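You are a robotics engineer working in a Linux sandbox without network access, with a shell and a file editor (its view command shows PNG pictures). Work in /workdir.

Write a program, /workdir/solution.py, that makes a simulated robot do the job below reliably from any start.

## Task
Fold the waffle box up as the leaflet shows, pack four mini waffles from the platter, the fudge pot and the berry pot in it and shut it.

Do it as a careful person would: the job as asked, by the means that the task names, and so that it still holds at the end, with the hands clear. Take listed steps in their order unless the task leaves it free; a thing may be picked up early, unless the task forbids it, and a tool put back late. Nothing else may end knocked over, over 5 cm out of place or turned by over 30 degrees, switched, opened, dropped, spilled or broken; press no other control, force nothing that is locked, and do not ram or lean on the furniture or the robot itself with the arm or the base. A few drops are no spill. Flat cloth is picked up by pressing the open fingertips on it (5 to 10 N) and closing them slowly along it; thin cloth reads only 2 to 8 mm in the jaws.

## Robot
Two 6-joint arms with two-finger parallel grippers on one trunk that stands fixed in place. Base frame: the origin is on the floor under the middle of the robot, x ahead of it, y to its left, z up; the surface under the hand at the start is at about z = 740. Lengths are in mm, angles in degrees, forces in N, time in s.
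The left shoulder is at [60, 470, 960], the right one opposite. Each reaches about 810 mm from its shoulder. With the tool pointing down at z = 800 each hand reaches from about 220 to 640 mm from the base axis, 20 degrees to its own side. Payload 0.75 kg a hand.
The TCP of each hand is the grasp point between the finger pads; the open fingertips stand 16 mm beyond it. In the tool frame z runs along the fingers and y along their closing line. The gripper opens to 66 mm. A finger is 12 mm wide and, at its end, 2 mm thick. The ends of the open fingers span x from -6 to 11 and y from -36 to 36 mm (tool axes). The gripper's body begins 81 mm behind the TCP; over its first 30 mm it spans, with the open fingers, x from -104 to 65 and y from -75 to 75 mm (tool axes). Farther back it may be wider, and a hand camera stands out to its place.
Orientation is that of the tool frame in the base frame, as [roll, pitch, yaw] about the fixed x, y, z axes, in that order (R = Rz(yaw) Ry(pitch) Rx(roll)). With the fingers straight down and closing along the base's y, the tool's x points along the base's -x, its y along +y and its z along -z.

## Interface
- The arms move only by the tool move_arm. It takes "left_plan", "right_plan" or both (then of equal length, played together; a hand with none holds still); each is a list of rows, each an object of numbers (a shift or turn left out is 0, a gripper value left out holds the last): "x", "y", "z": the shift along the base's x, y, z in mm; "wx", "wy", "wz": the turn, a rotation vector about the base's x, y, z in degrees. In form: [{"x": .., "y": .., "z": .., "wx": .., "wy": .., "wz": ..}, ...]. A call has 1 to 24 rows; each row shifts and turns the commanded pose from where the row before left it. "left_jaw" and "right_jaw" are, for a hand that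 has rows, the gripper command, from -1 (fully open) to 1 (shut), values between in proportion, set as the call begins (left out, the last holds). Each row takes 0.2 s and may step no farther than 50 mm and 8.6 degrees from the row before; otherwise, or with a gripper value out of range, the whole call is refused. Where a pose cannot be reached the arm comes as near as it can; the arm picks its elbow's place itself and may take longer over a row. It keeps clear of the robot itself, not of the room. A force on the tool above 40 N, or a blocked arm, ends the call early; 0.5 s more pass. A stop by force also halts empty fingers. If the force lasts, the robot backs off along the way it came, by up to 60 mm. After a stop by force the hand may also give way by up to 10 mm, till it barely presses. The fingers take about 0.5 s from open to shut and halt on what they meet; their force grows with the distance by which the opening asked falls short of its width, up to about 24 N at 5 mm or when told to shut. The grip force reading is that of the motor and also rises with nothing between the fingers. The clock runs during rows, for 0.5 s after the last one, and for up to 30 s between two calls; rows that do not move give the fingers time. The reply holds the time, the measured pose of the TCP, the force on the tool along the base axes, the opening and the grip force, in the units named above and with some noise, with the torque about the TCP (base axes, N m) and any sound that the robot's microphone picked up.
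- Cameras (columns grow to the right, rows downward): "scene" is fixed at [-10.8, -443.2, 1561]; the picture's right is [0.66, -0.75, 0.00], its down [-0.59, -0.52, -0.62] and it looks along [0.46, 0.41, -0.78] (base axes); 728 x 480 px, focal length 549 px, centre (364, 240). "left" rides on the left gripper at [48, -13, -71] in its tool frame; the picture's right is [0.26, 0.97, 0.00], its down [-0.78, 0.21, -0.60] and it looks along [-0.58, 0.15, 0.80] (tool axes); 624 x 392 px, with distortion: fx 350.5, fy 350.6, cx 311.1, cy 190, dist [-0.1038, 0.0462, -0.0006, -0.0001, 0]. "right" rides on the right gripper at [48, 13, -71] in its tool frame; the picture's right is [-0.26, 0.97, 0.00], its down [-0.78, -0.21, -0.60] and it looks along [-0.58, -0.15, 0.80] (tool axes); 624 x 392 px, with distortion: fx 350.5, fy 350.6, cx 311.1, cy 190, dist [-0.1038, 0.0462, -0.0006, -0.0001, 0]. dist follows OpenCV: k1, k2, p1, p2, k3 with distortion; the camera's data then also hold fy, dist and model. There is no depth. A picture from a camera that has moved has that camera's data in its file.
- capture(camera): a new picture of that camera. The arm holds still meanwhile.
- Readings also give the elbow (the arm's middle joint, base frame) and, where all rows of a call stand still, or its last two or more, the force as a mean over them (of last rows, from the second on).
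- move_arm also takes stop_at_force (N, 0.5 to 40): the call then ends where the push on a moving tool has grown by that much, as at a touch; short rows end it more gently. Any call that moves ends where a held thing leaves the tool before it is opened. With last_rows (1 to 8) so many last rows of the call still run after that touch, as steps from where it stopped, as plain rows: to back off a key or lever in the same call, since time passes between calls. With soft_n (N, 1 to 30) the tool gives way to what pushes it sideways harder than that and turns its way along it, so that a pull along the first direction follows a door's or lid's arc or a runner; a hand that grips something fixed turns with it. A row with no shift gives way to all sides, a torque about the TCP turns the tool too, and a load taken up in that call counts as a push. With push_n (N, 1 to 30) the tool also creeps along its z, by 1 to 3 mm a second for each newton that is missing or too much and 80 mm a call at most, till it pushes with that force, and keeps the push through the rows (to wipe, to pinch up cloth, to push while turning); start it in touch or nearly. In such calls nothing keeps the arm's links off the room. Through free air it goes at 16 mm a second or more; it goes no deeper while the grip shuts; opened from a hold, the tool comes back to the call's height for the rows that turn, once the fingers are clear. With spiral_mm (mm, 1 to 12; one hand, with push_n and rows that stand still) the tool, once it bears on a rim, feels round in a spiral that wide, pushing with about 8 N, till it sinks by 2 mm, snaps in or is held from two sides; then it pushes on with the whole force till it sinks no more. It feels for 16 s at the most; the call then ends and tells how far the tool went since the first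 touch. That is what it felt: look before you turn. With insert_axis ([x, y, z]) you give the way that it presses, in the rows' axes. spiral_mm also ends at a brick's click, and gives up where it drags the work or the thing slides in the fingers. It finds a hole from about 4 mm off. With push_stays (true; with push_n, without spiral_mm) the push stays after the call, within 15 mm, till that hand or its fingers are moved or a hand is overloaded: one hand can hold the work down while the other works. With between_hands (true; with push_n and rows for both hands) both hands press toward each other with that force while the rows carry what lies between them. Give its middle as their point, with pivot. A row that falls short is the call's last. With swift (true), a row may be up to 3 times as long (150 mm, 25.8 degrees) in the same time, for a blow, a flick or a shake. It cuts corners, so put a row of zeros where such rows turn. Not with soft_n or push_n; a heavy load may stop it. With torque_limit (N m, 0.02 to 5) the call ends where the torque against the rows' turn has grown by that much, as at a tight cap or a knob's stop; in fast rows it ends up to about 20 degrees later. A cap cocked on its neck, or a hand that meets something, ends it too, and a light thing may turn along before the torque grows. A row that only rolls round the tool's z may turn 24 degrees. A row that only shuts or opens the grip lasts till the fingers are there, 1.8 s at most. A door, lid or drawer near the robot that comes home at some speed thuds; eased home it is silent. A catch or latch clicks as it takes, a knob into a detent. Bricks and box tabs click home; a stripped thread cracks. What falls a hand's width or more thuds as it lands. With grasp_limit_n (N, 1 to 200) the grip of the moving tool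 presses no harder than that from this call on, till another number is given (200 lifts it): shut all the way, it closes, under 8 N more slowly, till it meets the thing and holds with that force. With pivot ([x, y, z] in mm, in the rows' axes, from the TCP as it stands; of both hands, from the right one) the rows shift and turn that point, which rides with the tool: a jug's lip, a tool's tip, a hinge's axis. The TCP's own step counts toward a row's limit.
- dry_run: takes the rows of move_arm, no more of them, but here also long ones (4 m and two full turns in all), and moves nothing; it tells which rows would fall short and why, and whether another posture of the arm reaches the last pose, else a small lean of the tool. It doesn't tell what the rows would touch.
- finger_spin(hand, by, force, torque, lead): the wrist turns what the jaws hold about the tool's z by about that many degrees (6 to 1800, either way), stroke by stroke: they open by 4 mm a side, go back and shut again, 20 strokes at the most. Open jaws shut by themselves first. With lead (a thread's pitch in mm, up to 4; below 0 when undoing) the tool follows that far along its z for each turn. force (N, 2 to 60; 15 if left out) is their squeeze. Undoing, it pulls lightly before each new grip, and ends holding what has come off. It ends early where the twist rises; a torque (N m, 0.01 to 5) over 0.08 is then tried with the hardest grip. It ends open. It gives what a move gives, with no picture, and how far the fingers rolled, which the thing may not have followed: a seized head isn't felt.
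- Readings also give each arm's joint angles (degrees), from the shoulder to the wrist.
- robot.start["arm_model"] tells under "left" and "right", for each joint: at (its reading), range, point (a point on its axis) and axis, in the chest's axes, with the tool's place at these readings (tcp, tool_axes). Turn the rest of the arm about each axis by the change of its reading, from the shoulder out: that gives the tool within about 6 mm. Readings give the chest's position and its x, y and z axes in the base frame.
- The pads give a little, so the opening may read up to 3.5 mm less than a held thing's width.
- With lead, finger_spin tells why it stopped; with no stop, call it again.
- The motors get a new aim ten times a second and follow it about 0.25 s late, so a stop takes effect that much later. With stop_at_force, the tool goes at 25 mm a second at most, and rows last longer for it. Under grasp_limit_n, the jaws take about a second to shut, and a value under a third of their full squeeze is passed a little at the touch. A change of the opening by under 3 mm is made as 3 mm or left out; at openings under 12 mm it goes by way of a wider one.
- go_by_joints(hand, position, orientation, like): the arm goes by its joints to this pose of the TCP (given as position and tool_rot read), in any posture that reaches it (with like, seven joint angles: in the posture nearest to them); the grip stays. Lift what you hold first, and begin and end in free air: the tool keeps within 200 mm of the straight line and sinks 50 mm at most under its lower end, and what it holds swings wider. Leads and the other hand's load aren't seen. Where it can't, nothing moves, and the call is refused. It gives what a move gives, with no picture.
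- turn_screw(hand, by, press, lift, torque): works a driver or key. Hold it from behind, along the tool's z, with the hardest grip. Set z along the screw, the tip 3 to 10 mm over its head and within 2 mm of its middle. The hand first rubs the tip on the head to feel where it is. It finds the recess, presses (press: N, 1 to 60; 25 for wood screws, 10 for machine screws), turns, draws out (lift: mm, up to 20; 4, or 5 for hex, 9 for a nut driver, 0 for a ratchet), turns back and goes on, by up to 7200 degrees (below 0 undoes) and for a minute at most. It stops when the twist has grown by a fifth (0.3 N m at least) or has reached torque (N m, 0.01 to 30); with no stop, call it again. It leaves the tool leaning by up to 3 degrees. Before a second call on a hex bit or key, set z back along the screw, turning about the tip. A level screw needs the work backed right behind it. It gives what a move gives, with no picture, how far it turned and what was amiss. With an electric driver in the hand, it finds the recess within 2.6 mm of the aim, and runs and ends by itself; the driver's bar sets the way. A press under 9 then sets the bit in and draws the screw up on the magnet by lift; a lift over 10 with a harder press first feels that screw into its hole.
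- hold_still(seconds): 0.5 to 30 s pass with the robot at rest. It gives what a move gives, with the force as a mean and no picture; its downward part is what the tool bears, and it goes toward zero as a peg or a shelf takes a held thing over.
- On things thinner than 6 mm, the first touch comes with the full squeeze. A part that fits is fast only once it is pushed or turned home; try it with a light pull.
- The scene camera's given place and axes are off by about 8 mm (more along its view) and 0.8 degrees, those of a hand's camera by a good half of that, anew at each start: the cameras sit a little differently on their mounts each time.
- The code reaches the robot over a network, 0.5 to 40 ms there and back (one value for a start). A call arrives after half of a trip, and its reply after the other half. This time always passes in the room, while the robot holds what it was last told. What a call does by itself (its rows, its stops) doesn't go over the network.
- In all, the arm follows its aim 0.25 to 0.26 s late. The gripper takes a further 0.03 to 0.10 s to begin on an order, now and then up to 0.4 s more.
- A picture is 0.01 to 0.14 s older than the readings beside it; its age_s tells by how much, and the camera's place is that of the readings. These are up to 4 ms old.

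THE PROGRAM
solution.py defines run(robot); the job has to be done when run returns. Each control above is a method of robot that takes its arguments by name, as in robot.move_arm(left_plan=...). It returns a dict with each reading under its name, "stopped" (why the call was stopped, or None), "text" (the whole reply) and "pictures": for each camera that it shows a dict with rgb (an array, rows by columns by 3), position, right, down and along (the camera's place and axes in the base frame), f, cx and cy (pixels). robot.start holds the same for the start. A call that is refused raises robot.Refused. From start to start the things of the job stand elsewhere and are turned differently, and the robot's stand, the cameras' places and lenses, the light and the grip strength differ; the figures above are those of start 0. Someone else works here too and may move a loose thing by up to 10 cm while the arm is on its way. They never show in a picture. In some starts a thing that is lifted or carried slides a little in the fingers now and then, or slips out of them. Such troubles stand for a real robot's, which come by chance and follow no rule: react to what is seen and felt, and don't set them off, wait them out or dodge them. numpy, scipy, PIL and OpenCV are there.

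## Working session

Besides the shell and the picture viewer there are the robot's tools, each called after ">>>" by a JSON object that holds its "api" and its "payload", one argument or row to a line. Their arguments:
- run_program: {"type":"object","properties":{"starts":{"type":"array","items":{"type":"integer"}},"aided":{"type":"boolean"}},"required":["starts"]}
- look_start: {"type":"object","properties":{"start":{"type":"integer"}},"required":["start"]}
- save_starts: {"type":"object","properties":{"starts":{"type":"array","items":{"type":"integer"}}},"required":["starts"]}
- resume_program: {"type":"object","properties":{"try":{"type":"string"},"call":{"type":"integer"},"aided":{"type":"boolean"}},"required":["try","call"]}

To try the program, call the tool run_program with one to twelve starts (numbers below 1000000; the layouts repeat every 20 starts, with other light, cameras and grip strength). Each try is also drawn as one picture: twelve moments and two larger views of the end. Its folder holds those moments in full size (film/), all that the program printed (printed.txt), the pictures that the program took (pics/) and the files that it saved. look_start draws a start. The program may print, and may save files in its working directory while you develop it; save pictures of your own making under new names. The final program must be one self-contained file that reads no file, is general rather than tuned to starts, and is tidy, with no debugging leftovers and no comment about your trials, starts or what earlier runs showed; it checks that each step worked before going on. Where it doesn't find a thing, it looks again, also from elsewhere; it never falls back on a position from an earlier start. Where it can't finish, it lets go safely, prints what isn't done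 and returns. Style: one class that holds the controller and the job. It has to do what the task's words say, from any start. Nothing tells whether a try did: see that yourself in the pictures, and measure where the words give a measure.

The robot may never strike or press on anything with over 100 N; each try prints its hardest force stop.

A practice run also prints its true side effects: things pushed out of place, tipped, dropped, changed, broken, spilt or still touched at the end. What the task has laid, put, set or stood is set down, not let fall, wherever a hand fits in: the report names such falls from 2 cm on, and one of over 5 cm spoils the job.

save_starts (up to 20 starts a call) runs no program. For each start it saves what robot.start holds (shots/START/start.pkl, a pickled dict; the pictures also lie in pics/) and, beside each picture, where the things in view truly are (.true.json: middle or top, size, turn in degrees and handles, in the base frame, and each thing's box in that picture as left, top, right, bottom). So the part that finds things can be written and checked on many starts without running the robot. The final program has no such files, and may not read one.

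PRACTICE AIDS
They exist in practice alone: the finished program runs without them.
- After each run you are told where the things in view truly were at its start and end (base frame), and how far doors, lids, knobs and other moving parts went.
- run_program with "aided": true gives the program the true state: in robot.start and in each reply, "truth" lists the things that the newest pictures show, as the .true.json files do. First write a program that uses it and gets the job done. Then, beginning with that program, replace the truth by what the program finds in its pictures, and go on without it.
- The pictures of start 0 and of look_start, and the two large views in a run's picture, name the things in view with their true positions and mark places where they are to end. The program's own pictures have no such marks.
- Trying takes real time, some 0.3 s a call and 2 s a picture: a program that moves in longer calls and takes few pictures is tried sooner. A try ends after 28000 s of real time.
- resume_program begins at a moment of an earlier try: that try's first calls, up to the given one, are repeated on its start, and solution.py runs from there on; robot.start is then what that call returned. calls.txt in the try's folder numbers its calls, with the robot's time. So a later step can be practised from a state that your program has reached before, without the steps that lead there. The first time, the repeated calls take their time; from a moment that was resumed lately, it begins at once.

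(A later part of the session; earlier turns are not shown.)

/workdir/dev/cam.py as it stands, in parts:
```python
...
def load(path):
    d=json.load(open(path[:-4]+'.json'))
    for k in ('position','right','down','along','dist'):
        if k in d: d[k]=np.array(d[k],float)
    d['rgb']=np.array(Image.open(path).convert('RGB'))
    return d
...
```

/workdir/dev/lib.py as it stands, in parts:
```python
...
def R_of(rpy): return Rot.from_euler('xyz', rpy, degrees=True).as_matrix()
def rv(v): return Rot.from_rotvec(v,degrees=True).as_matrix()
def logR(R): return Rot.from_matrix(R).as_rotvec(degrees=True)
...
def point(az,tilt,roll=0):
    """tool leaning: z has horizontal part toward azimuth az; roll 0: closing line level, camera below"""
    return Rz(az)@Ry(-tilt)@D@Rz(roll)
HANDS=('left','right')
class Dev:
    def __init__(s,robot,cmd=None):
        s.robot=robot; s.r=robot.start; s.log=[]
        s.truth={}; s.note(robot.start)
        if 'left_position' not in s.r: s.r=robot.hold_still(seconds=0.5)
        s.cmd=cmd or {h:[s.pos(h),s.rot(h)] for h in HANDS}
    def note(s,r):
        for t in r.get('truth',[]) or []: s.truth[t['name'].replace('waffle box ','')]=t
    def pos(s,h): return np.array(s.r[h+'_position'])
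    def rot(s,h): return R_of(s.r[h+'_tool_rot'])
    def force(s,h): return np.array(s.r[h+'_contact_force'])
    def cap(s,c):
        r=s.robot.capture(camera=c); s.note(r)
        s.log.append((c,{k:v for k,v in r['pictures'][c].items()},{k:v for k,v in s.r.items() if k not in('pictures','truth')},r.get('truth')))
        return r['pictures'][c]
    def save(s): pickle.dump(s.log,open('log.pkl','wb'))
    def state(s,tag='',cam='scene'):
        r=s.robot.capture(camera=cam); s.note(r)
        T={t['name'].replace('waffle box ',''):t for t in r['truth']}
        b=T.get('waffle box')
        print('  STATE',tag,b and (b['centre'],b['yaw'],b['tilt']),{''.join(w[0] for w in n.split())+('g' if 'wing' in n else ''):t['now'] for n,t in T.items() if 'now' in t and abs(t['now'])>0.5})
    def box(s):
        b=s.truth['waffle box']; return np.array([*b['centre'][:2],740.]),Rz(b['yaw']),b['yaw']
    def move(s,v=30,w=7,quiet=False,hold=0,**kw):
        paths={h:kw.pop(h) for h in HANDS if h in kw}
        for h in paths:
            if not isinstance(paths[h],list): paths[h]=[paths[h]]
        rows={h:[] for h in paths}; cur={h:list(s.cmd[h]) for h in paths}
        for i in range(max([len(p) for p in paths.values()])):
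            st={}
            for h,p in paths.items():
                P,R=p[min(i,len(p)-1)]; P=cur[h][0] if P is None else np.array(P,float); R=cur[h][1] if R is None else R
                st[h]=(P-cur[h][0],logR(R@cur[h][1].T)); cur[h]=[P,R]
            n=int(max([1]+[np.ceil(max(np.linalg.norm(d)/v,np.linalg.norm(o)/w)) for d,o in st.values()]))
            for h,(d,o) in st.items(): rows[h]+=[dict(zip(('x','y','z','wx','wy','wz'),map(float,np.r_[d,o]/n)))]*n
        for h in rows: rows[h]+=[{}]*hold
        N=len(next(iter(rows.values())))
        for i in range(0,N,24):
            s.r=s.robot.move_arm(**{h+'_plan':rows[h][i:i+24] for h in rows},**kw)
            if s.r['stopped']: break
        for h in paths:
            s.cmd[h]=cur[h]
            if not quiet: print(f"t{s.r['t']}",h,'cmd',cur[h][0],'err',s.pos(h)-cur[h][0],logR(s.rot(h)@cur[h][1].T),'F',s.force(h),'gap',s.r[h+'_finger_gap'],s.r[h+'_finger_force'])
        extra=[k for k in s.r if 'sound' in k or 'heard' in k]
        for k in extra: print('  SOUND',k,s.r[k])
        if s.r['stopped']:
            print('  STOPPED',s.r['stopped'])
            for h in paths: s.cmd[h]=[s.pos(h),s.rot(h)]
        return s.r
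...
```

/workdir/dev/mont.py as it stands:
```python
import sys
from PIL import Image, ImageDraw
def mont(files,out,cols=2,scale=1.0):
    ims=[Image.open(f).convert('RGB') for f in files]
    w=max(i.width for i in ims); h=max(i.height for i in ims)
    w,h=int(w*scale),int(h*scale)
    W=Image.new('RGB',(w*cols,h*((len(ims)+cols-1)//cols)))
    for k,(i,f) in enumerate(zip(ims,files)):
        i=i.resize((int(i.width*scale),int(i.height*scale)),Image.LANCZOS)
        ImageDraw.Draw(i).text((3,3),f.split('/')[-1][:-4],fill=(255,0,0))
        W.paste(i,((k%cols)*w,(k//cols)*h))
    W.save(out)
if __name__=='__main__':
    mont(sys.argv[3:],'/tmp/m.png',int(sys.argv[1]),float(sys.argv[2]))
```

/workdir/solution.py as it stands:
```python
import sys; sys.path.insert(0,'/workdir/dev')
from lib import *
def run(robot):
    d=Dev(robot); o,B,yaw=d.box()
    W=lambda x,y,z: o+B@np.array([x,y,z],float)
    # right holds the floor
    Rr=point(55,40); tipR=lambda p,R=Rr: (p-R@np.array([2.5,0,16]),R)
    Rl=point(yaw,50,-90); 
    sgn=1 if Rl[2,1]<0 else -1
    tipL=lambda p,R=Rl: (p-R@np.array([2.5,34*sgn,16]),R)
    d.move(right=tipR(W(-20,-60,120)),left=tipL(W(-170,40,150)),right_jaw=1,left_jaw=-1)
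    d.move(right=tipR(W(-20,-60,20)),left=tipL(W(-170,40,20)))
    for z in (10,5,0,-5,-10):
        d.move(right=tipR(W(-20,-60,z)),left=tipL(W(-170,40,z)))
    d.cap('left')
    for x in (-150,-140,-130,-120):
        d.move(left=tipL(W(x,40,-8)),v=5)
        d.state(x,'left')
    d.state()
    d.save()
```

>>> {"api": "run_program", "payload": {
  "starts": [3],
  "aided": true
}}

```text
start 3: the program ran to its end; ended at 12 s after 17 calls; force stops 0; side effects: none; picture: runs/004_start3/film.png
truly, at the start (base frame, mm): waffle box middle [473.0, 55.0, 741.0], turned -14.0 degrees; mini waffle middle [399.0, -221.0, 758.0], turned -96.0 degrees; waffle box inside top [473.0, 56.0, 743.0], turned -14.0 degrees; mini waffle middle [387.0, -305.0, 758.0], turned -101.0 degrees; mini waffle middle [472.0, -317.0, 758.0], turned -95.0 degrees; mini waffle middle [484.0, -234.0, 758.0], turned -100.0 degrees; fudge pot middle [569.0, -246.0, 764.0], turned -89.0 degrees; berry pot middle [557.0, -329.0, 764.0], turned -109.0 degrees; waffle box left side middle [359.0, 84.0, 741.0], turned to 0.0 degrees (shut 90.0, open 0.0); waffle box left front ear middle [329.0, -35.0, 741.0], turned to -0.0 degrees (shut 90.0, open 0.0); platter middle [477.0, -275.0, 744.0], turned -98.0 degrees; waffle box front wall middle [442.0, -64.0, 741.0], turned to -0.0 degrees (shut 90.0, open 0.0); waffle box wall top middle [435.0, -92.0, 741.0], turned to -0.0 degrees (shut 90.0, open 0.0); waffle box inner wall middle [428.0, -119.0, 741.0], turned to 0.0 degrees (shut 90.0, open 0.0); waffle box left back ear middle [389.0, 202.0, 741.0], turned to 0.0 degrees (shut 90.0, open 0.0); waffle box back wall middle [503.0, 173.0, 741.0], turned to -0.0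 degrees (shut 90.0, open 0.0)
truly, at the end (base frame, mm): waffle box middle [473.0, 55.0, 741.0], turned -14.0 degrees; mini waffle middle [399.0, -221.0, 758.0], turned -96.0 degrees; waffle box inside top [473.0, 56.0, 743.0], turned -14.0 degrees; mini waffle middle [387.0, -305.0, 758.0], turned -101.0 degrees; mini waffle middle [472.0, -317.0, 758.0], turned -95.0 degrees; mini waffle middle [484.0, -234.0, 758.0], turned -100.0 degrees; fudge pot middle [569.0, -246.0, 764.0], turned -89.0 degrees; berry pot middle [557.0, -329.0, 764.0], turned -109.0 degrees; waffle box front wall middle [442.0, -64.0, 741.0], turned to -0.0 degrees (shut 90.0, open 0.0); waffle box wall top middle [435.0, -92.0, 741.0], turned to -0.0 degrees (shut 90.0, open 0.0); waffle box inner wall middle [428.0, -119.0, 741.0], turned to 0.0 degrees (shut 90.0, open 0.0); waffle box left front ear middle [329.0, -35.0, 741.0], turned to -0.0 degrees (shut 90.0, open 0.0); waffle box right front ear middle [556.0, -93.0, 741.0], turned to -0.0 degrees (shut 90.0, open 0.0); waffle box left side middle [359.0, 84.0, 741.0], turned to 0.0 degrees (shut 90.0, open 0.0); waffle box right side middle [586.0, 26.0, 741.0], turned to 0.0 degrees (shut 90.0, open 0.0); waffle box left back ear middle [389.0, 202.0, 741.0], turned to 0.0 degrees (shut 90.0, open 0.0)
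truly, parts that move: waffle box left side turns from 90 (shut) to 0 (open) degrees: 0 at the start, 0 to 0 on the way, 0 at the end; waffle box left front ear turns from 90 (shut) to 0 (open) degrees: -0 at the start, -0 to -0 on the way, -0 at the end; waffle box front wall turns from 90 (shut) to 0 (open) degrees: -0 at the start, -0 to -0 on the way, -0 at the end; waffle box wall top turns from 90 (shut) to 0 (open) degrees: -0 at the start, -0 to -0 on the way, -0 at the end; waffle box inner wall turns from 90 (shut) to 0 (open) degrees: 0 at the start, 0 to 0 on the way, 0 at the end; waffle box left back ear turns from 90 (shut) to 0 (open) degrees: 0 at the start, 0 to 0 on the way, 0 at the end; waffle box back wall turns from 90 (shut) to 0 (open) degrees: -0 at the start, -0 to -0 on the way, -0 at the end; waffle box right front ear turns from 90 (shut) to 0 (open) degrees: -0 at the start, -0 to -0 on the way, -0 at the end
t3.1 left cmd [327.6 135.  926.3] err [  3.6 -10.6  10.2] [ 6.4  3.8 -7.7] F [ 2.1 -2.9 -2.2] gap 66.1 0.1
t3.1 right cmd [434.3  -5.2 873.9] err [-11.  -32.7   2.7] [-1.7  3.6 -4.2] F [-1.6 -2.1  0.9] gap 0.0 20.6
t3.8 left cmd [327.6 135.  796.3] err [  2.9 -10.6 138.2] [ 6.2  4.1 -8.2] F [ 0.4 -1.3  0.8] gap 66.1 0.0
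t3.8 right cmd [434.3  -5.2 773.9] err [ -7.9 -29.5  87. ] [-1.3  2.9 -4. ] F [0.2 0.1 1.8] gap 0.0 20.7
t4.5 left cmd [327.6 135.  786.3] err [  3.8 -10.5 145.7] [ 6.   4.4 -8. ] F [0.2 0.4 1.3] gap 66.1 0.0
t4.5 right cmd [434.3  -5.2 763.9] err [ -7.9 -29.   87.8] [-1.2  3.  -4. ] F [-0.2  1.4  3.1] gap 0.0 20.3
t5.3 left cmd [327.6 135.  781.3] err [  3.8 -10.2 149.9] [ 6.1  4.4 -8.1] F [-0.1  1.5  1.5] gap 66.1 0.1
t5.3 right cmd [434.3  -5.2 758.9] err [ -7.8 -29.   88. ] [-1.1  2.9 -4. ] F [0.2 0.3 1.4] gap 0.0 20.6
t6.0 left cmd [327.6 135.  776.3] err [  4.6 -10.6 153.1] [ 6.3  4.5 -8.3] F [-0.7 -0.3  0.9] gap 66.1 0.0
t6.0 right cmd [434.3  -5.2 753.9] err [ -8.2 -29.5  88.9] [-1.2  2.9 -3.9] F [0.8 0.2 2.8] gap 0.0 20.2
t6.7 left cmd [327.6 135.  771.3] err [  4.7 -11.5 153.3] [ 6.4  4.7 -8.4] F [-0.9 -0.3  2. ] gap 66.1 0.1
t6.7 right cmd [434.3  -5.2 748.9] err [ -8.1 -29.5  87.3] [-1.3  2.9 -4.1] F [0.6 0.3 2.7] gap 0.0 20.6
t7.4 left cmd [327.6 135.  766.3] err [  4.7 -11.5 158.1] [ 6.4  4.7 -8.4] F [0.3 0.1 2. ] gap 66.1 0.1
t7.4 right cmd [434.3  -5.2 743.9] err [ -7.8 -29.2  88.5] [-1.1  2.9 -4. ] F [0.3 0.4 1.7] gap 0.0 20.6
t9.0 left cmd [347.1 130.2 768.3] err [  4.4  -9.9 154.4] [ 6.9  5.  -8.4] F [-1.8  3.   1.3] gap 66.1 0.2
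  STATE -150 ([473.0, 55.0, 741.0], -14.0, 0) {}
t10.1 left cmd [356.8 127.8 768.3] err [  3.7  -8.6 155. ] [ 7.   5.2 -8.3] F [-2.7  3.   0.8] gap 66.1 0.1
  STATE -140 ([473.0, 55.0, 741.0], -14.0, 0) {}
t11.1 left cmd [366.5 125.4 768.3] err [  4.3  -8.6 154.8] [ 7.1  5.2 -8.3] F [-1.3  3.   1. ] gap 66.1 0.0
  STATE -130 ([473.0, 55.0, 741.0], -14.0, 0) {}
t12.2 left cmd [376.2 122.9 768.3] err [  3.4  -8.  154. ] [ 7.1  5.2 -8.3] F [-2.6  2.7  0. ] gap 66.1 0.1
  STATE -120 ([473.0, 55.0, 741.0], -14.0, 0) {}
  STATE  ([473.0, 55.0, 741.0], -14.0, 0) {}
```

View /workdir/runs/004_start3/film.png

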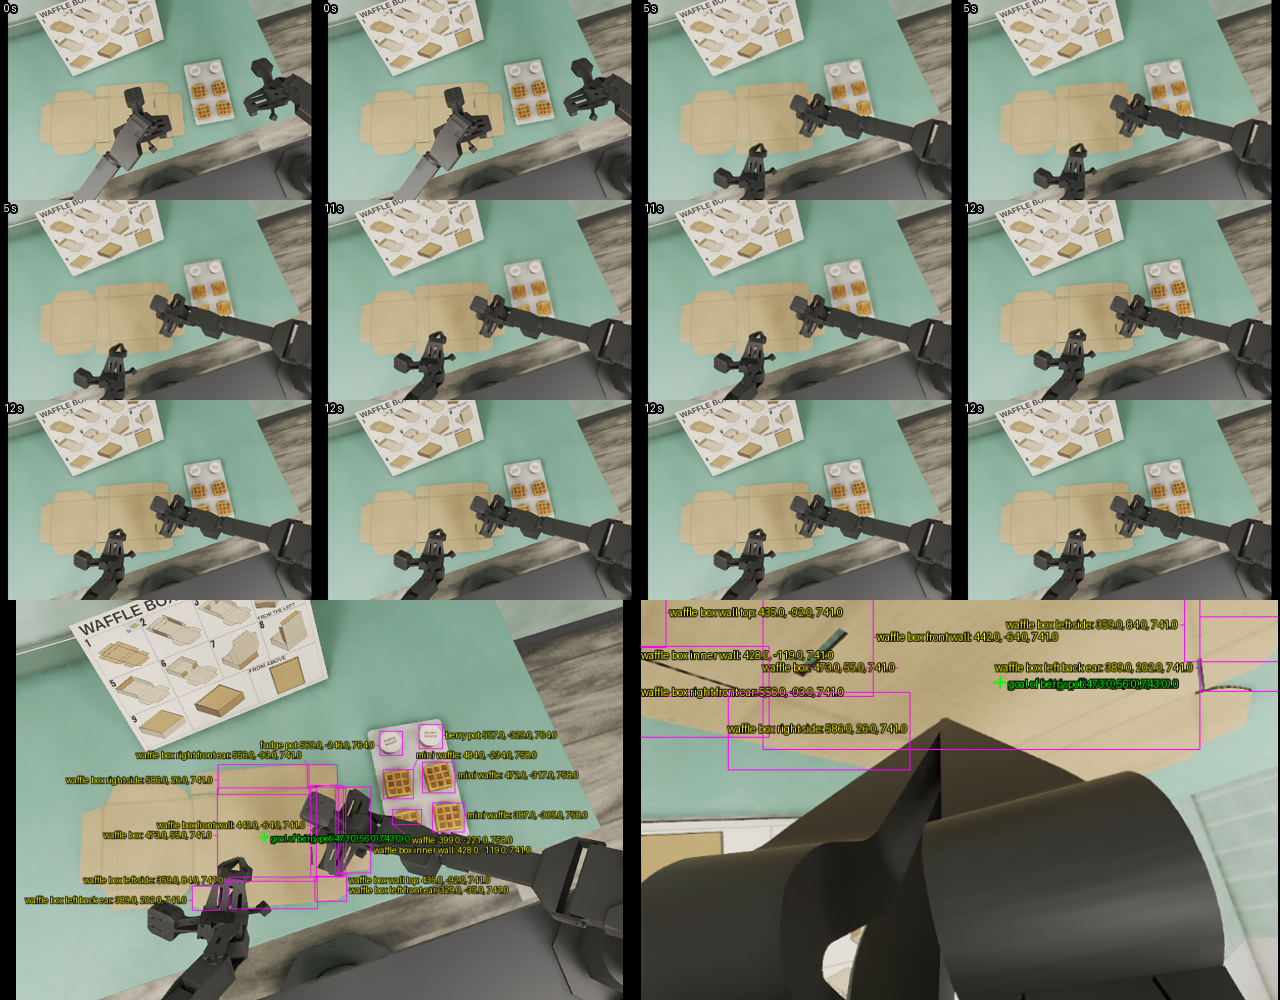

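```bash
cd /workdir; python3 -c "
import pickle
L=pickle.load(open('runs/004_start3/log.pkl','rb'))
print(L[0][2]['text'])"
```

```text
t: 7.4
left_position: [332.3, 123.5, 924.4]
left_tool_rot: [-136.5, 4.6, -112.7]
left_contact_force: [0.3, 0.1, 2.0]
left_moment: [0.11, 0.03, 0.13]
left_finger_gap: 66.1
left_finger_force: 0.1
left_joint angles: [65.1, 7.1, 0.0, 120.1, -60.0, 35.8, 175.8]
left_elbow: [101.0, 383.1, 1250.0]
left hand out of reach, approached as far as the arm can: row 1 (row 1: joint 6 at its end (1 is at the shoulder); short by 7.0 mm and 1.0 degrees)
right_position: [426.5, -34.4, 832.4]
right_tool_rot: [177.9, 37.3, -130.3]
right_contact_force: [0.3, 0.4, 1.7]
right_moment: [-0.11, 0.06, 0.02]
right_finger_gap: 0.0
right_finger_force: 20.6
right_joint angles: [49.1, 33.2, 0.0, 95.5, 9.9, 14.3, -10.1]
right_elbow: [199.8, -308.1, 1178.9]
left joints allow a turn about the tool's z of: [350.0, 0.0]
right joints allow a turn about the tool's z of: [190.0, -160.0]
chest position: [0.1, 0.1, 960.1]
chest axes: [[1.0, 0.0, 0.0], [0.0, 1.0, 0.0], [0.0, 0.0, 1.0]]
```

```bash
cd /workdir
python3 - <<'EOF'
s=open('dev/lib.py').read()
s=s.replace("HANDS=('left','right')\n","""HANDS=('left','right')
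SG={'left':-1,'right':1}
LO=np.array([-175,-104,2,-175,-105,-175.]); HI=np.array([175,70,178,175,126,175.])
def fk(h,q):
    g=SG[h]; A=Rz(g*q[0]); e=np.array([60,-470*g,960.])+A@Ry(q[1])@np.array([60,0,300.])
    F=A@Ry(q[1]+q[2]); w=e+F[:,2]*300; R=F@Rz(g*q[3])@Ry(q[4])@Rz(g*q[5])
    return w+R[:,2]*199.7,R
def ik(h,p,R,near=None):
    g=SG[h]; w=np.array(p)-199.7*R[:,2]-np.array([60,-470*g,960.]); r=np.hypot(w[0],w[1]); L=np.linalg.norm(w); U=np.hypot(60,300)
    if L>U+300-0.5: return None
    az=np.degrees(np.arctan2(w[1],w[0])); th=np.degrees(np.arctan2(r,w[2]))
    a=np.degrees(np.arccos((U*U+L*L-9e4)/(2*U*L))); b=np.degrees(np.arccos((9e4+L*L-U*U)/(600*L)))
    q2=th-a-11.31; f=th+b; M=(Rz(az)@Ry(f)).T@R
    sols=[]
    for s_ in (1,-1):
        q=np.array([g*az,q2,f-q2,g*np.degrees(np.arctan2(s_*M[1,2],s_*M[0,2])),s_*np.degrees(np.arccos(np.clip(M[2,2],-1,1))),g*np.degrees(np.arctan2(s_*M[2,1],-s_*M[2,0]))])
        if near is not None: q[[3,5]]=near[[3,5]]+(q[[3,5]]-near[[3,5]]+180)%360-180
        sols.append(q)
    return sols[0] if near is None else min(sols,key=lambda q:np.abs(q-near).sum())
def margin(q): return -99 if q is None else min((q-LO).min(),(HI-q).min())
""")
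s=s.replace("    def force(s,h)","    def q(s,h): return np.delete(np.array(s.r[h+'_joint angles']),2)\n    def force(s,h)")
s=s.replace("        N=len(next(iter(rows.values())))\n","""        N=len(next(iter(rows.values())))
        for h in rows:
            P,R=s.cmd[h]; q=s.q(h)
            for k,row in enumerate(rows[h]):
                P=P+[row.get(a,0) for a in 'xyz']; R=rv([row.get('w'+a,0) for a in 'xyz'])@R; q=ik(h,P,R,q)
                if margin(q)<1: raise RuntimeError(f'{h} row {k}/{N} unreachable {P} {q}')
""")
s=s.replace("        for k in extra:","        extra+=[k for k in s.r if k not in extra and not any(k.startswith(a) for a in ('left_','right_','chest','left joints','right joints')) and k not in('stopped','text','t','truth','pictures')]\n        for k in extra:")
s=s.replace("'gap',s.r[h+'_finger_gap'],s.r[h+'_finger_force'])","'gap',s.r[h+'_finger_gap'],s.r[h+'_finger_force'],'q',s.q(h).round().astype(int))")
open('dev/lib.py','w').write(s)
EOF
python3 -c "
import sys,pickle; sys.path.insert(0,'dev')
from lib import *
L=pickle.load(open('runs/004_start3/log.pkl','rb')); r=L[0][2]
for h in HANDS:
    q=np.delete(np.array(r[h+'_joint angles']),2); p,R=fk(h,q); print(p-r[h+'_position'],logR(R@R_of(r[h+'_tool_rot']).T),q,ik(h,p,R,q))
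for roll in (-90,90):
  for az in (-14,-40):
    print(roll,az,ik('left',[330,130,780],point(az,50,roll)))
"
sed -i 's/point(yaw,50,-90)/point(yaw,50,90)/' solution.py
```

```text
[ 0.2 -0.3  0.1] [ 0.1  0.  -0.1] [ 65.1   7.1 120.1 -60.   35.8 175.8] [ 65.1   7.1 120.1 -60.   35.8 175.8]
[-0.2  0.2 -0.7] [-0.1  0.   0. ] [ 49.1  33.2  95.5   9.9  14.3 -10.1] [ 49.1  33.2  95.5   9.9  14.3 -10.1]
-90 -14 [  68.1   31.6  125.2 -104.4   39.9 -119.9]
-90 -40 [  57.7   28.6  134.  -155.2   33.8  -99.4]
90 -14 [  68.1   31.6  125.2 -104.4   39.9   60.1]
90 -40 [  57.7   28.6  134.  -155.2   33.8   80.6]
```

```bash
cd /workdir; cat >> dev/lib.py <<'EOF'
    def jmove(s,**kw):
        tg={h:kw.pop(h) for h in HANDS if h in kw}; Q={}
        for h,(p,R) in tg.items():
            q0=ik(h,*s.cmd[h],s.q(h)); q1=ik(h,p,R)
            if margin(q1)<1: raise RuntimeError(f'{h} unreachable {p} {q1}')
            Q[h]=(q0,q1)
        n=1
        while True:
            P={h:[fk(h,a+(b-a)*k/n) for k in range(n+1)] for h,(a,b) in Q.items()}
            if all(np.linalg.norm(u[0]-v[0])<40 and np.linalg.norm(logR(u[1]@v[1].T))<8 for p in P.values() for u,v in zip(p,p[1:])): break
            n+=1
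        return s.move(v=45,w=8.4,**{h:p[1:] for h,p in P.items()},**kw)
EOF
sed -i 's/d.move(right=tipR(W(-20,-60,120))/d.jmove(right=tipR(W(-20,-60,120))/; s/point(55,40)/point(55,30)/' solution.py
```

```text
(no output)
```

>>> {"api": "run_program", "payload": {
  "starts": [3],
  "aided": true
}}

```text
start 3: the program ran to its end; ended at 16 s after 17 calls; force stops 4, the hardest at 40 N; side effects: wx box is still touched; picture: runs/005_start3/film.png
truly, at the start (base frame, mm): waffle box middle [473.0, 55.0, 741.0], turned -14.0 degrees; mini waffle middle [399.0, -221.0, 758.0], turned -96.0 degrees; waffle box inside top [473.0, 56.0, 743.0], turned -14.0 degrees; mini waffle middle [387.0, -305.0, 758.0], turned -101.0 degrees; mini waffle middle [472.0, -317.0, 758.0], turned -95.0 degrees; mini waffle middle [484.0, -234.0, 758.0], turned -100.0 degrees; fudge pot middle [569.0, -246.0, 764.0], turned -89.0 degrees; berry pot middle [557.0, -329.0, 764.0], turned -109.0 degrees; waffle box left side middle [359.0, 84.0, 741.0], turned to 0.0 degrees (shut 90.0, open 0.0); waffle box left front ear middle [329.0, -35.0, 741.0], turned to -0.0 degrees (shut 90.0, open 0.0); platter middle [477.0, -275.0, 744.0], turned -98.0 degrees; waffle box front wall middle [442.0, -64.0, 741.0], turned to -0.0 degrees (shut 90.0, open 0.0); waffle box wall top middle [435.0, -92.0, 741.0], turned to -0.0 degrees (shut 90.0, open 0.0); waffle box inner wall middle [428.0, -119.0, 741.0], turned to 0.0 degrees (shut 90.0, open 0.0); waffle box left back ear middle [389.0, 202.0, 741.0], turned to 0.0 degrees (shut 90.0, open 0.0); waffle box back wall middle [503.0, 173.0, 741.0], turned to -0.0 degrees (shut 90.0, open 0.0)
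truly, at the end (base frame, mm): waffle box middle [477.0, 60.0, 741.0], turned -14.0 degrees; mini waffle middle [399.0, -221.0, 758.0], turned -96.0 degrees; waffle box inside top [477.0, 62.0, 743.0], turned -14.0 degrees; mini waffle middle [387.0, -305.0, 758.0], turned -101.0 degrees; mini waffle middle [472.0, -317.0, 758.0], turned -95.0 degrees; mini waffle middle [484.0, -234.0, 758.0], turned -100.0 degrees; fudge pot middle [569.0, -246.0, 764.0], turned -89.0 degrees; berry pot middle [557.0, -329.0, 764.0], turned -109.0 degrees; waffle box left side middle [363.0, 89.0, 742.0], turned to 0.0 degrees (shut 90.0, open 0.0); waffle box front wall middle [447.0, -59.0, 742.0], turned to 0.0 degrees (shut 90.0, open 0.0); waffle box wall top middle [440.0, -87.0, 742.0], turned to -0.0 degrees (shut 90.0, open 0.0); waffle box left back ear middle [393.0, 207.0, 742.0], turned to 0.0 degrees (shut 90.0, open 0.0); waffle box inner wall middle [433.0, -114.0, 742.0], turned to -0.0 degrees (shut 90.0, open 0.0); waffle box left front ear middle [333.0, -30.0, 742.0], turned to 0.0 degrees (shut 90.0, open 0.0); waffle box right front ear middle [560.0, -87.0, 742.0], turned to 0.0 degrees (shut 90.0, open 0.0); waffle box right side middle [590.0, 31.0, 742.0], turned to 0.0 degrees (shut 90.0, open 0.0)
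truly, parts that move: waffle box left side turns from 90 (shut) to 0 (open) degrees: 0 at the start, 0 to 0 on the way, 0 at the end; waffle box left front ear turns from 90 (shut) to 0 (open) degrees: -0 at the start, -0 to -0 on the way, 0 at the end; waffle box front wall turns from 90 (shut) to 0 (open) degrees: -0 at the start, -0 to -0 on the way, 0 at the end; waffle box wall top turns from 90 (shut) to 0 (open) degrees: -0 at the start, -0 to -0 on the way, -0 at the end; waffle box inner wall turns from 90 (shut) to 0 (open) degrees: 0 at the start, 0 to 0 on the way, -0 at the end; waffle box left back ear turns from 90 (shut) to 0 (open) degrees: 0 at the start, 0 to 0 on the way, 0 at the end; waffle box back wall turns from 90 (shut) to 0 (open) degrees: -0 at the start, -0 to -0 on the way, -0 at the end; waffle box right front ear turns from 90 (shut) to 0 (open) degrees: -0 at the start, -0 to -0 on the way, 0 at the end
q [  68   31  126 -104   38   58]
t9.6 right cmd [435.7  -3.2 745.1] err [ 3.   2.6 15.2] [ 1.5 -0.7  0.1] F [-5.6 -5.2 16.5] gap 0.0 19.6 q [ 50  48  80   8  20 -11]
t11.0 left cmd [345.8 125.4 768.3] err [-19.8   3.4   9.7] [ 2.4  1.2 -2.7] F [-1.2 -0.7  3.2] gap 65.5 0.0 q [  68   31  125 -103   38   56]
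  SOUND stops so far 1, the hardest at 40 N
  SOUND stopped in row 5 (left hand) the force on the tool passed its limit at 40 N (the readings are from after the stop); the commanded pose is now the measured one
  STOPPED stopped in row 5 (left hand): the force on the tool passed its limit at 40 N (the readings are from after the stop); the commanded pose is now the measured one
  STATE -150 ([477.0, 60.0, 741.0], -14.0, 0) {}
t12.9 left cmd [355.5 122.9 768.3] err [-23.5   0.9   9.9] [ 2.3 -0.1 -3.2] F [-1.5  1.   5.3] gap 65.0 0.1 q [  68   32  124 -105   39   56]
  SOUND stops so far 2, the hardest at 40 N
  SOUND stopped in row 7 (left hand) the force on the tool passed its limit at 40 N (the readings are from after the stop); the commanded pose is now the measured one
  STOPPED stopped in row 7 (left hand): the force on the tool passed its limit at 40 N (the readings are from after the stop); the commanded pose is now the measured one
  STATE -140 ([477.0, 60.0, 741.0], -14.0, 0) {}
t14.8 left cmd [365.2 120.5 768.3] err [-19.5  -2.   10.4] [ 1.8 -0.7 -2.7] F [-0.9 -0.1  1.2] gap 66.1 0.0 q [  66   33  122 -106   38   56]
  SOUND stops so far 3, the hardest at 40 N
  SOUND stopped in row 7 (left hand) the force on the tool passed its limit at 40 N (the readings are from after the stop); the commanded pose is now the measured one
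  STOPPED stopped in row 7 (left hand): the force on the tool passed its limit at 40 N (the readings are from after the stop); the commanded pose is now the measured one
  STATE -130 ([477.0, 60.0, 741.0], -14.0, 0) {}
t16.4 left cmd [374.9 118.1 768.3] err [-25.6  -4.5  10.4] [ 1.8 -0.9 -3.3] F [-0.3  1.   0.6] gap 65.8 0.0 q [  66   34  121 -106   38   55]
  SOUND stops so far 4, the hardest at 40 N
  SOUND stopped in row 6 (left hand) the force on the tool passed its limit at 40 N (the readings are from after the stop); the commanded pose is now the measured one
  STOPPED stopped in row 6 (left hand): the force on the tool passed its limit at 40 N (the readings are from after the stop); the commanded pose is now the measured one
  STATE -120 ([477.0, 60.0, 741.0], -14.0, 0) {}
  STATE  ([477.0, 60.0, 741.0], -14.0, 0) {}
```

```bash
cd /workdir; head -15 runs/005_start3/printed.txt; P=runs/005_start3/pics; ls $P/*.png | xargs -n1 basename | tr '\n' ' '; python3 dev/mont.py 2 1 $P/00[1-9]_left.png $P/01[01]_left.png $P/01*_scene.png
```

```text
t4.4 left cmd [326.4 130.2 926.3] err [-0.5  3.   0.6] [1.1 2.1 0.1] F [ 1.7 -3.7 -2.1] gap 66.1 0.1 q [ 68   7 122 -67  41  14]
t4.4 right cmd [435.7  -3.2 875.1] err [-1.6 -3.5 -5.6] [-0.5  0.8 -0. ] F [-2.4 -2.9  0.6] gap 0.0 20.6 q [50 36 78  4 37 -8]
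t6.0 left cmd [326.4 130.2 796.3] err [-2.4  3.8  4.9] [ 0.5  1.9 -0.6] F [-0.9  2.3  2.1] gap 66.1 0.0 q [ 68  26 127 -99  37  53]
t6.0 right cmd [435.7  -3.2 775.1] err [-0.2 -1.  -0.7] [ 0.   0.4 -0. ] F [-0.5  0.2  2.1] gap 0.0 20.9 q [ 50  46  80   6  24 -10]
t6.7 left cmd [326.4 130.2 786.3] err [-2.3  4.6  6.1] [ 0.5  1.9 -0.7] F [0.3 1.5 1.7] gap 66.1 0.0 q [  68   28  127 -101   37   56]
t6.7 right cmd [435.7  -3.2 765.1] err [-0.2 -1.3 -1.5] [ 0.1  0.5 -0.1] F [-0.5  1.2  2.9] gap 0.0 20.3 q [ 50  47  80   7  23 -10]
t7.4 left cmd [326.4 130.2 781.3] err [-2.6  5.8  6. ] [ 0.7  2.  -0.5] F [-0.5  2.7  2.9] gap 66.1 0.1 q [  68   29  127 -101   38   56]
t7.4 right cmd [435.7  -3.2 760.1] err [-0.3 -1.3  0.8] [0.3 0.2 0. ] F [0.2 0.8 3. ] gap 0.0 20.9 q [ 50  48  80   7  22 -11]
t8.1 left cmd [326.4 130.2 776.3] err [-2.7  4.8  6.6] [ 0.7  2.  -0.6] F [-1.5  1.   1.6] gap 66.1 0.0 q [  68   30  126 -102   38   58]
t8.1 right cmd [435.7  -3.2 755.1] err [ 0.4 -0.4  5.8] [ 0.7 -0.1  0.1] F [-1.  -1.2  7.1] gap 0.0 20.1 q [ 50  48  80   7  22 -11]
t8.9 left cmd [326.4 130.2 771.3] err [-2.5  4.4  7.2] [ 0.7  2.  -0.6] F [-1.4  2.2  2.4] gap 66.1 0.1 q [  68   31  126 -103   38   58]
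t8.9 right cmd [435.7  -3.2 750.1] err [ 1.5  0.9 10.6] [ 1.  -0.4 -0. ] F [-6.  -5.8 16.2] gap 0.0 20.8 q [ 50  48  80   8  21 -11]
t9.6 left cmd [326.4 130.2 766.3] err [-2.2  3.8 11.8] [ 1.2  1.3 -1. ] F [-8.8  9.9 15.6] gap 65.5 0.0 q [  68   31  126 -104   38   58]
t9.6 right cmd [435.7  -3.2 745.1] err [ 3.   2.6 15.2] [ 1.5 -0.7  0.1] F [-5.6 -5.2 16.5] gap 0.0 19.6 q [ 50  48  80   8  20 -11]
t11.0 left cmd [345.8 125.4 768.3] err [-19.8   3.4   9.7] [ 2.4  1.2 -2.7] F [-1.2 -0.7  3.2] gap 65.5 0.0 q [  68   31  125 -103   38   56]
000_left.png 000_right.png 000_scene.png 009_left.png 012_left.png 014_left.png 016_left.png 019_left.png 020_scene.png Traceback (most recent call last):
  File "/workdir/dev/mont.py", line 14, in <module>
    mont(sys.argv[3:],'/tmp/m.png',int(sys.argv[1]),float(sys.argv[2]))
    ~~~~^^^^^^^^^^^^^^^^^^^^^^^^^^^^^^^^^^^^^^^^^^^^^^^^^^^^^^^^^^^^^^^
  File "/workdir/dev/mont.py", line 4, in mont
    ims=[Image.open(f).convert('RGB') for f in files]
         ~~~~~~~~~~^^^
    fp = builtins.open(filename, "rb")
FileNotFoundError: [Errno 2] No such file or directory: 'runs/005_start3/pics/01[01]_left.png'
```

View /tmp/m.png

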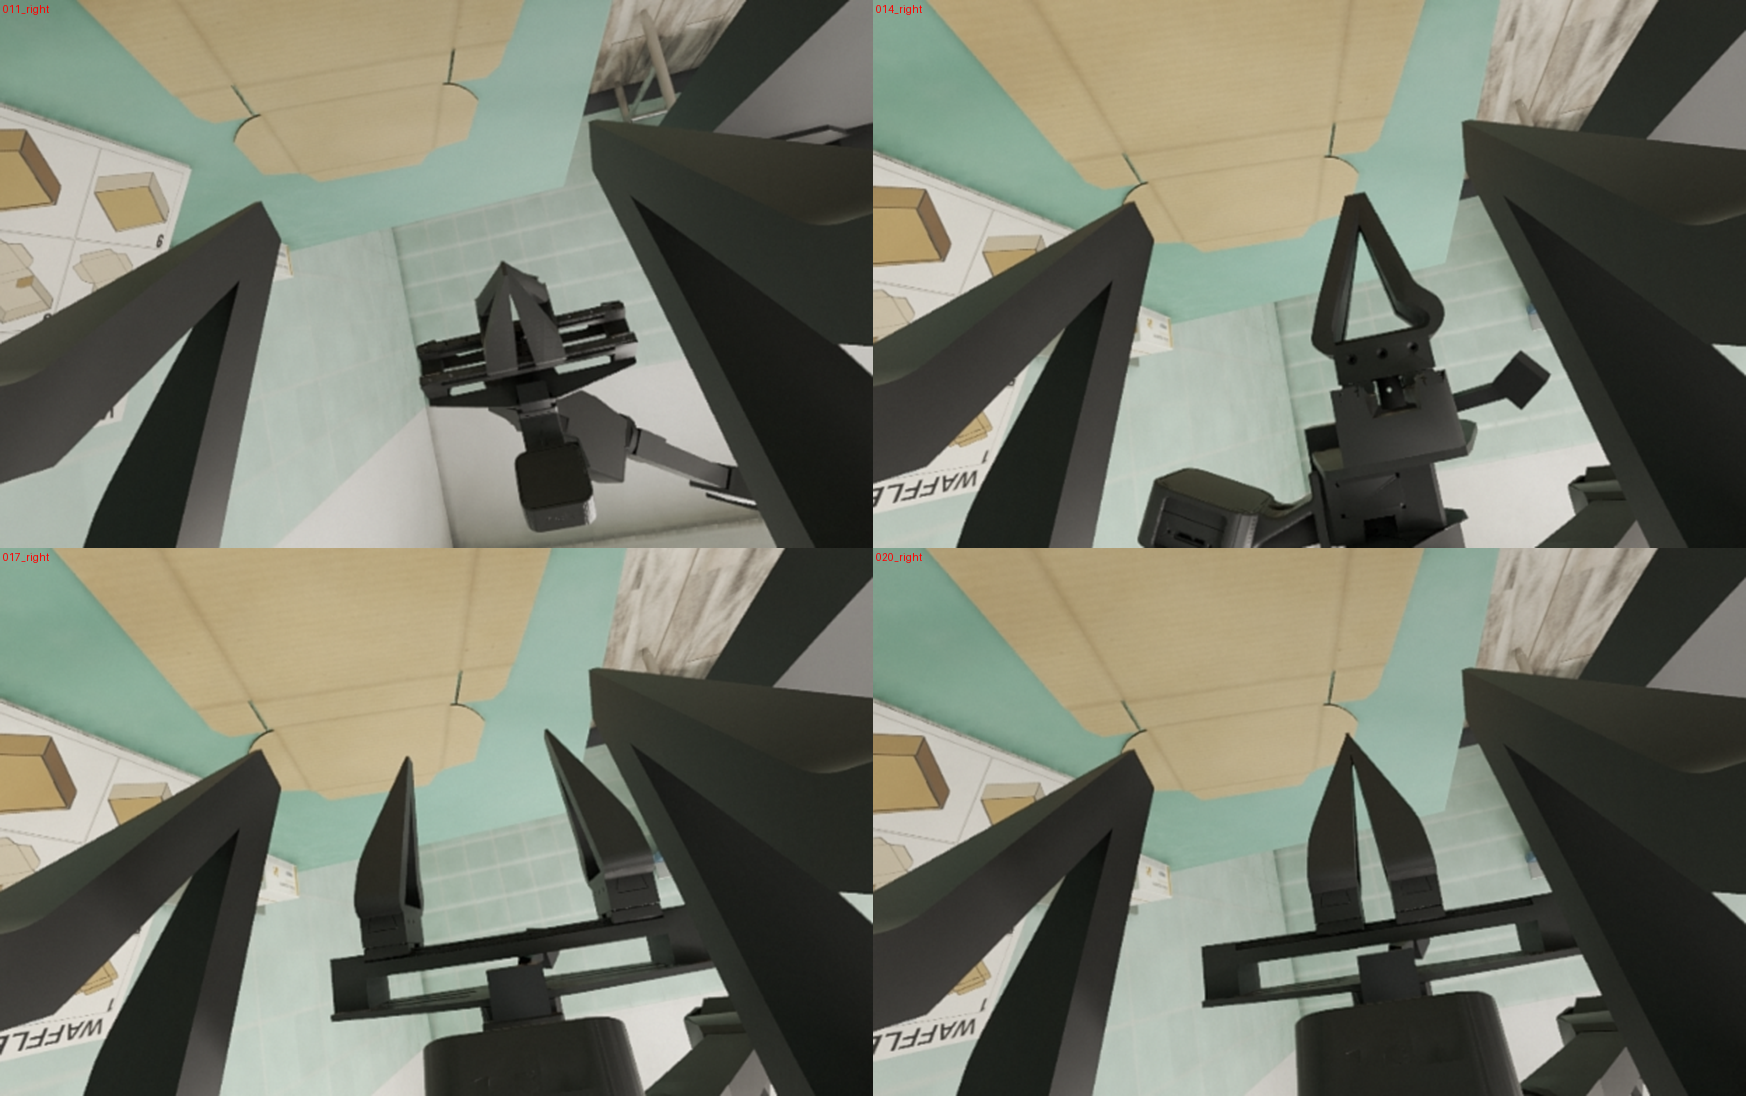

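```bash
cd /workdir
sed -i 's/^def mont(files,out,cols=2,scale=1.0):/def mont(files,out,cols=2,scale=1.0):\n    import os\n    if os.path.exists(out): os.remove(out)/' dev/mont.py
cat > solution.py <<'EOF'
import sys; sys.path.insert(0,'/workdir/dev')
from lib import *
def run(robot):
    d=Dev(robot); o,B,yaw=d.box()
    W=lambda x,y,z: o+B@np.array([x,y,z],float)
    rng=np.random.default_rng(1)
    park={'left':([300,450,1000],point(0,10)),'right':([300,-450,1000],point(0,10))}
    d.jmove(**park,quiet=True); d.cap('scene')
    for h in HANDS:
        g=SG[h]; n=0
        while n<26:
            R=point(g*55+rng.uniform(-90,90),rng.uniform(0,40),0); R=R@Rz(rng.uniform(-100,100))
            cam=np.array([48,13*g,-71.]); al=R@np.array([-.58,-.15*g,.8])
            if al[2]>-0.6: continue
            tgt=W(rng.uniform(-60,60),rng.uniform(-100,0) if h=='right' else rng.uniform(-50,200),0)
            p=tgt-al*rng.uniform(220,330)-R@cam
            q=ik(h,p,R)
            if margin(q)<8 or q[4]<15 or p[2]<860 or p[0]>520: continue
            q0=ik(h,*d.cmd[h],d.q(h))
            if min(fk(h,q0+(q-q0)*k/10)[0][2] for k in range(11))<850 or max(fk(h,q0+(q-q0)*k/10)[0][0] for k in range(11))>540: continue
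            d.jmove(**{h:(p,R)},quiet=True,hold=1); d.cap(h); n+=1
        d.move(**{h:(d.cmd[h][0]+[0,0,60],None)},quiet=True)
        for j in (-0.3,0.4,1):
            d.move(**{h:(None,None),h+'_jaw':j},hold=3,quiet=True); d.cap(h)
        d.jmove(**{h:park[h]},quiet=True)
    d.save()
EOF
```

```text
(no output)
```

>>> {"api": "run_program", "payload": {
  "starts": [3,0],
  "aided": true
}}

```text
start 3: the program ran to its end; ended at 168 s after 125 calls; force stops 0; side effects: none; picture: runs/006_start3/film.png
truly, at the start (base frame, mm): waffle box middle [473.0, 55.0, 741.0], turned -14.0 degrees; mini waffle middle [399.0, -221.0, 758.0], turned -96.0 degrees; waffle box inside top [473.0, 56.0, 743.0], turned -14.0 degrees; mini waffle middle [387.0, -305.0, 758.0], turned -101.0 degrees; mini waffle middle [472.0, -317.0, 758.0], turned -95.0 degrees; mini waffle middle [484.0, -234.0, 758.0], turned -100.0 degrees; fudge pot middle [569.0, -246.0, 764.0], turned -89.0 degrees; berry pot middle [557.0, -329.0, 764.0], turned -109.0 degrees; waffle box left side middle [359.0, 84.0, 741.0], turned to 0.0 degrees (shut 90.0, open 0.0); waffle box left front ear middle [329.0, -35.0, 741.0], turned to -0.0 degrees (shut 90.0, open 0.0); platter middle [477.0, -275.0, 744.0], turned -98.0 degrees; waffle box front wall middle [442.0, -64.0, 741.0], turned to -0.0 degrees (shut 90.0, open 0.0); waffle box wall top middle [435.0, -92.0, 741.0], turned to -0.0 degrees (shut 90.0, open 0.0); waffle box inner wall middle [428.0, -119.0, 741.0], turned to 0.0 degrees (shut 90.0, open 0.0); waffle box left back ear middle [389.0, 202.0, 741.0], turned to 0.0 degrees (shut 90.0, open 0.0); waffle box back wall middle [503.0, 173.0, 741.0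], turned to -0.0 degrees (shut 90.0, open 0.0)
truly, at the end (base frame, mm): waffle box middle [473.0, 55.0, 741.0], turned -14.0 degrees; mini waffle middle [399.0, -221.0, 758.0], turned -96.0 degrees; waffle box inside top [473.0, 56.0, 743.0], turned -14.0 degrees; mini waffle middle [387.0, -305.0, 758.0], turned -101.0 degrees; mini waffle middle [472.0, -317.0, 758.0], turned -95.0 degrees; mini waffle middle [484.0, -234.0, 758.0], turned -100.0 degrees; fudge pot middle [569.0, -246.0, 764.0], turned -89.0 degrees; berry pot middle [557.0, -329.0, 764.0], turned -109.0 degrees; waffle box left lid wing middle [429.0, 316.0, 741.0], turned to 0.0 degrees (shut 90.0, open 0.0); platter middle [477.0, -275.0, 744.0], turned -98.0 degrees; waffle box left back ear middle [389.0, 202.0, 741.0], turned to 0.0 degrees (shut 90.0, open 0.0); waffle box lid flap middle [559.0, 396.0, 741.0], turned to 0.0 degrees (shut 90.0, open 0.0); waffle box lid middle [532.0, 287.0, 741.0], turned to 0.0 degrees (shut 90.0, open 0.0); waffle box inner wall middle [428.0, -119.0, 741.0], turned to 0.0 degrees (shut 90.0, open 0.0); waffle box back wall middle [503.0, 173.0, 741.0], turned to -0.0 degrees (shut 90.0, open 0.0)
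truly, parts that move: waffle box left side turns from 90 (shut) to 0 (open) degrees: 0 at the start, 0 to 0 on the way, 0 at the end; waffle box left front ear turns from 90 (shut) to 0 (open) degrees: -0 at the start, -0 to -0 on the way, -0 at the end; waffle box front wall turns from 90 (shut) to 0 (open) degrees: -0 at the start, -0 to -0 on the way, -0 at the end; waffle box wall top turns from 90 (shut) to 0 (open) degrees: -0 at the start, -0 to -0 on the way, -0 at the end; waffle box inner wall turns from 90 (shut) to 0 (open) degrees: 0 at the start, 0 to 0 on the way, 0 at the end; waffle box left back ear turns from 90 (shut) to 0 (open) degrees: 0 at the start, 0 to 0 on the way, 0 at the end; waffle box back wall turns from 90 (shut) to 0 (open) degrees: -0 at the start, -0 to -0 on the way, -0 at the end; waffle box left lid wing turns from 90 (shut) to 0 (open) degrees: 0 at the start, 0 to 0 on the way, 0 at the end

start 0: the program ran to its end; ended at 166 s after 125 calls; force stops 0; side effects: none; picture: runs/006_start0/film.png
truly, at the start (base frame, mm): waffle box middle [478.0, 57.0, 741.0], turned 1.0 degrees; mini waffle middle [482.0, -252.0, 758.0], turned -79.0 degrees; waffle box inside top [478.0, 59.0, 743.0], turned 1.0 degrees; mini waffle middle [417.0, -353.0, 758.0], turned -80.0 degrees; mini waffle middle [501.0, -334.0, 758.0], turned -74.0 degrees; mini waffle middle [398.0, -272.0, 758.0], turned -75.0 degrees; fudge pot middle [566.0, -233.0, 764.0], turned -68.0 degrees; berry pot middle [585.0, -315.0, 764.0], turned -88.0 degrees; waffle box left side middle [361.0, 55.0, 741.0], turned to 0.0 degrees (shut 90.0, open 0.0); waffle box left front ear middle [363.0, -67.0, 741.0], turned to -0.0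 degrees (shut 90.0, open 0.0); waffle box left back ear middle [359.0, 177.0, 741.0], turned to 0.0 degrees (shut 90.0, open 0.0); waffle box front wall middle [480.0, -65.0, 741.0], turned to -0.0 degrees (shut 90.0, open 0.0); waffle box wall top middle [480.0, -94.0, 741.0], turned to -0.0 degrees (shut 90.0, open 0.0); waffle box back wall middle [476.0, 179.0, 741.0], turned to -0.0 degrees (shut 90.0, open 0.0); waffle box inner wall middle [481.0, -123.0, 741.0], turned to 0.0 degrees (shut 90.0, open 0.0); platter middle [490.0, -293.0, 744.0], turned -77.0 degrees
truly, at the end (base frame, mm): waffle box middle [478.0, 57.0, 741.0], turned 1.0 degrees; mini waffle middle [482.0, -252.0, 758.0], turned -79.0 degrees; waffle box inside top [478.0, 59.0, 743.0], turned 1.0 degrees; mini waffle middle [417.0, -353.0, 758.0], turned -80.0 degrees; mini waffle middle [501.0, -334.0, 758.0], turned -74.0 degrees; mini waffle middle [398.0, -272.0, 758.0], turned -75.0 degrees; fudge pot middle [566.0, -233.0, 764.0], turned -68.0 degrees; berry pot middle [585.0, -315.0, 764.0], turned -88.0 degrees; waffle box left lid wing middle [367.0, 298.0, 741.0], turned to 0.0 degrees (shut 90.0, open 0.0); waffle box lid flap middle [472.0, 409.0, 741.0], turned to 0.0 degrees (shut 90.0, open 0.0); waffle box lid middle [474.0, 296.0, 741.0], turned to 0.0 degrees (shut 90.0, open 0.0); platter middle [490.0, -293.0, 744.0], turned -77.0 degrees; waffle box left back ear middle [359.0, 177.0, 741.0], turned to 0.0 degrees (shut 90.0, open 0.0); waffle box right lid wing middle [581.0, 301.0, 741.0], turned to 0.0 degrees (shut 90.0, open 0.0); waffle box back wall middle [476.0, 179.0, 741.0], turned to -0.0 degrees (shut 90.0, open 0.0)
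truly, parts that move: waffle box left side turns from 90 (shut) to 0 (open) degrees: 0 at the start, 0 to 0 on the way, 0 at the end; waffle box left front ear turns from 90 (shut) to 0 (open) degrees: -0 at the start, -0 to -0 on the way, -0 at the end; waffle box left back ear turns from 90 (shut) to 0 (open) degrees: 0 at the start, 0 to 0 on the way, 0 at the end; waffle box front wall turns from 90 (shut) to 0 (open) degrees: -0 at the start, -0 to -0 on the way, -0 at the end; waffle box wall top turns from 90 (shut) to 0 (open) degrees: -0 at the start, -0 to -0 on the way, -0 at the end; waffle box back wall turns from 90 (shut) to 0 (open) degrees: -0 at the start, -0 to -0 on the way, -0 at the end; waffle box inner wall turns from 90 (shut) to 0 (open) degrees: 0 at the start, 0 to 0 on the way, 0 at the end; waffle box left lid wing turns from 90 (shut) to 0 (open) degrees: 0 at the start, 0 to 0 on the way, 0 at the end
```

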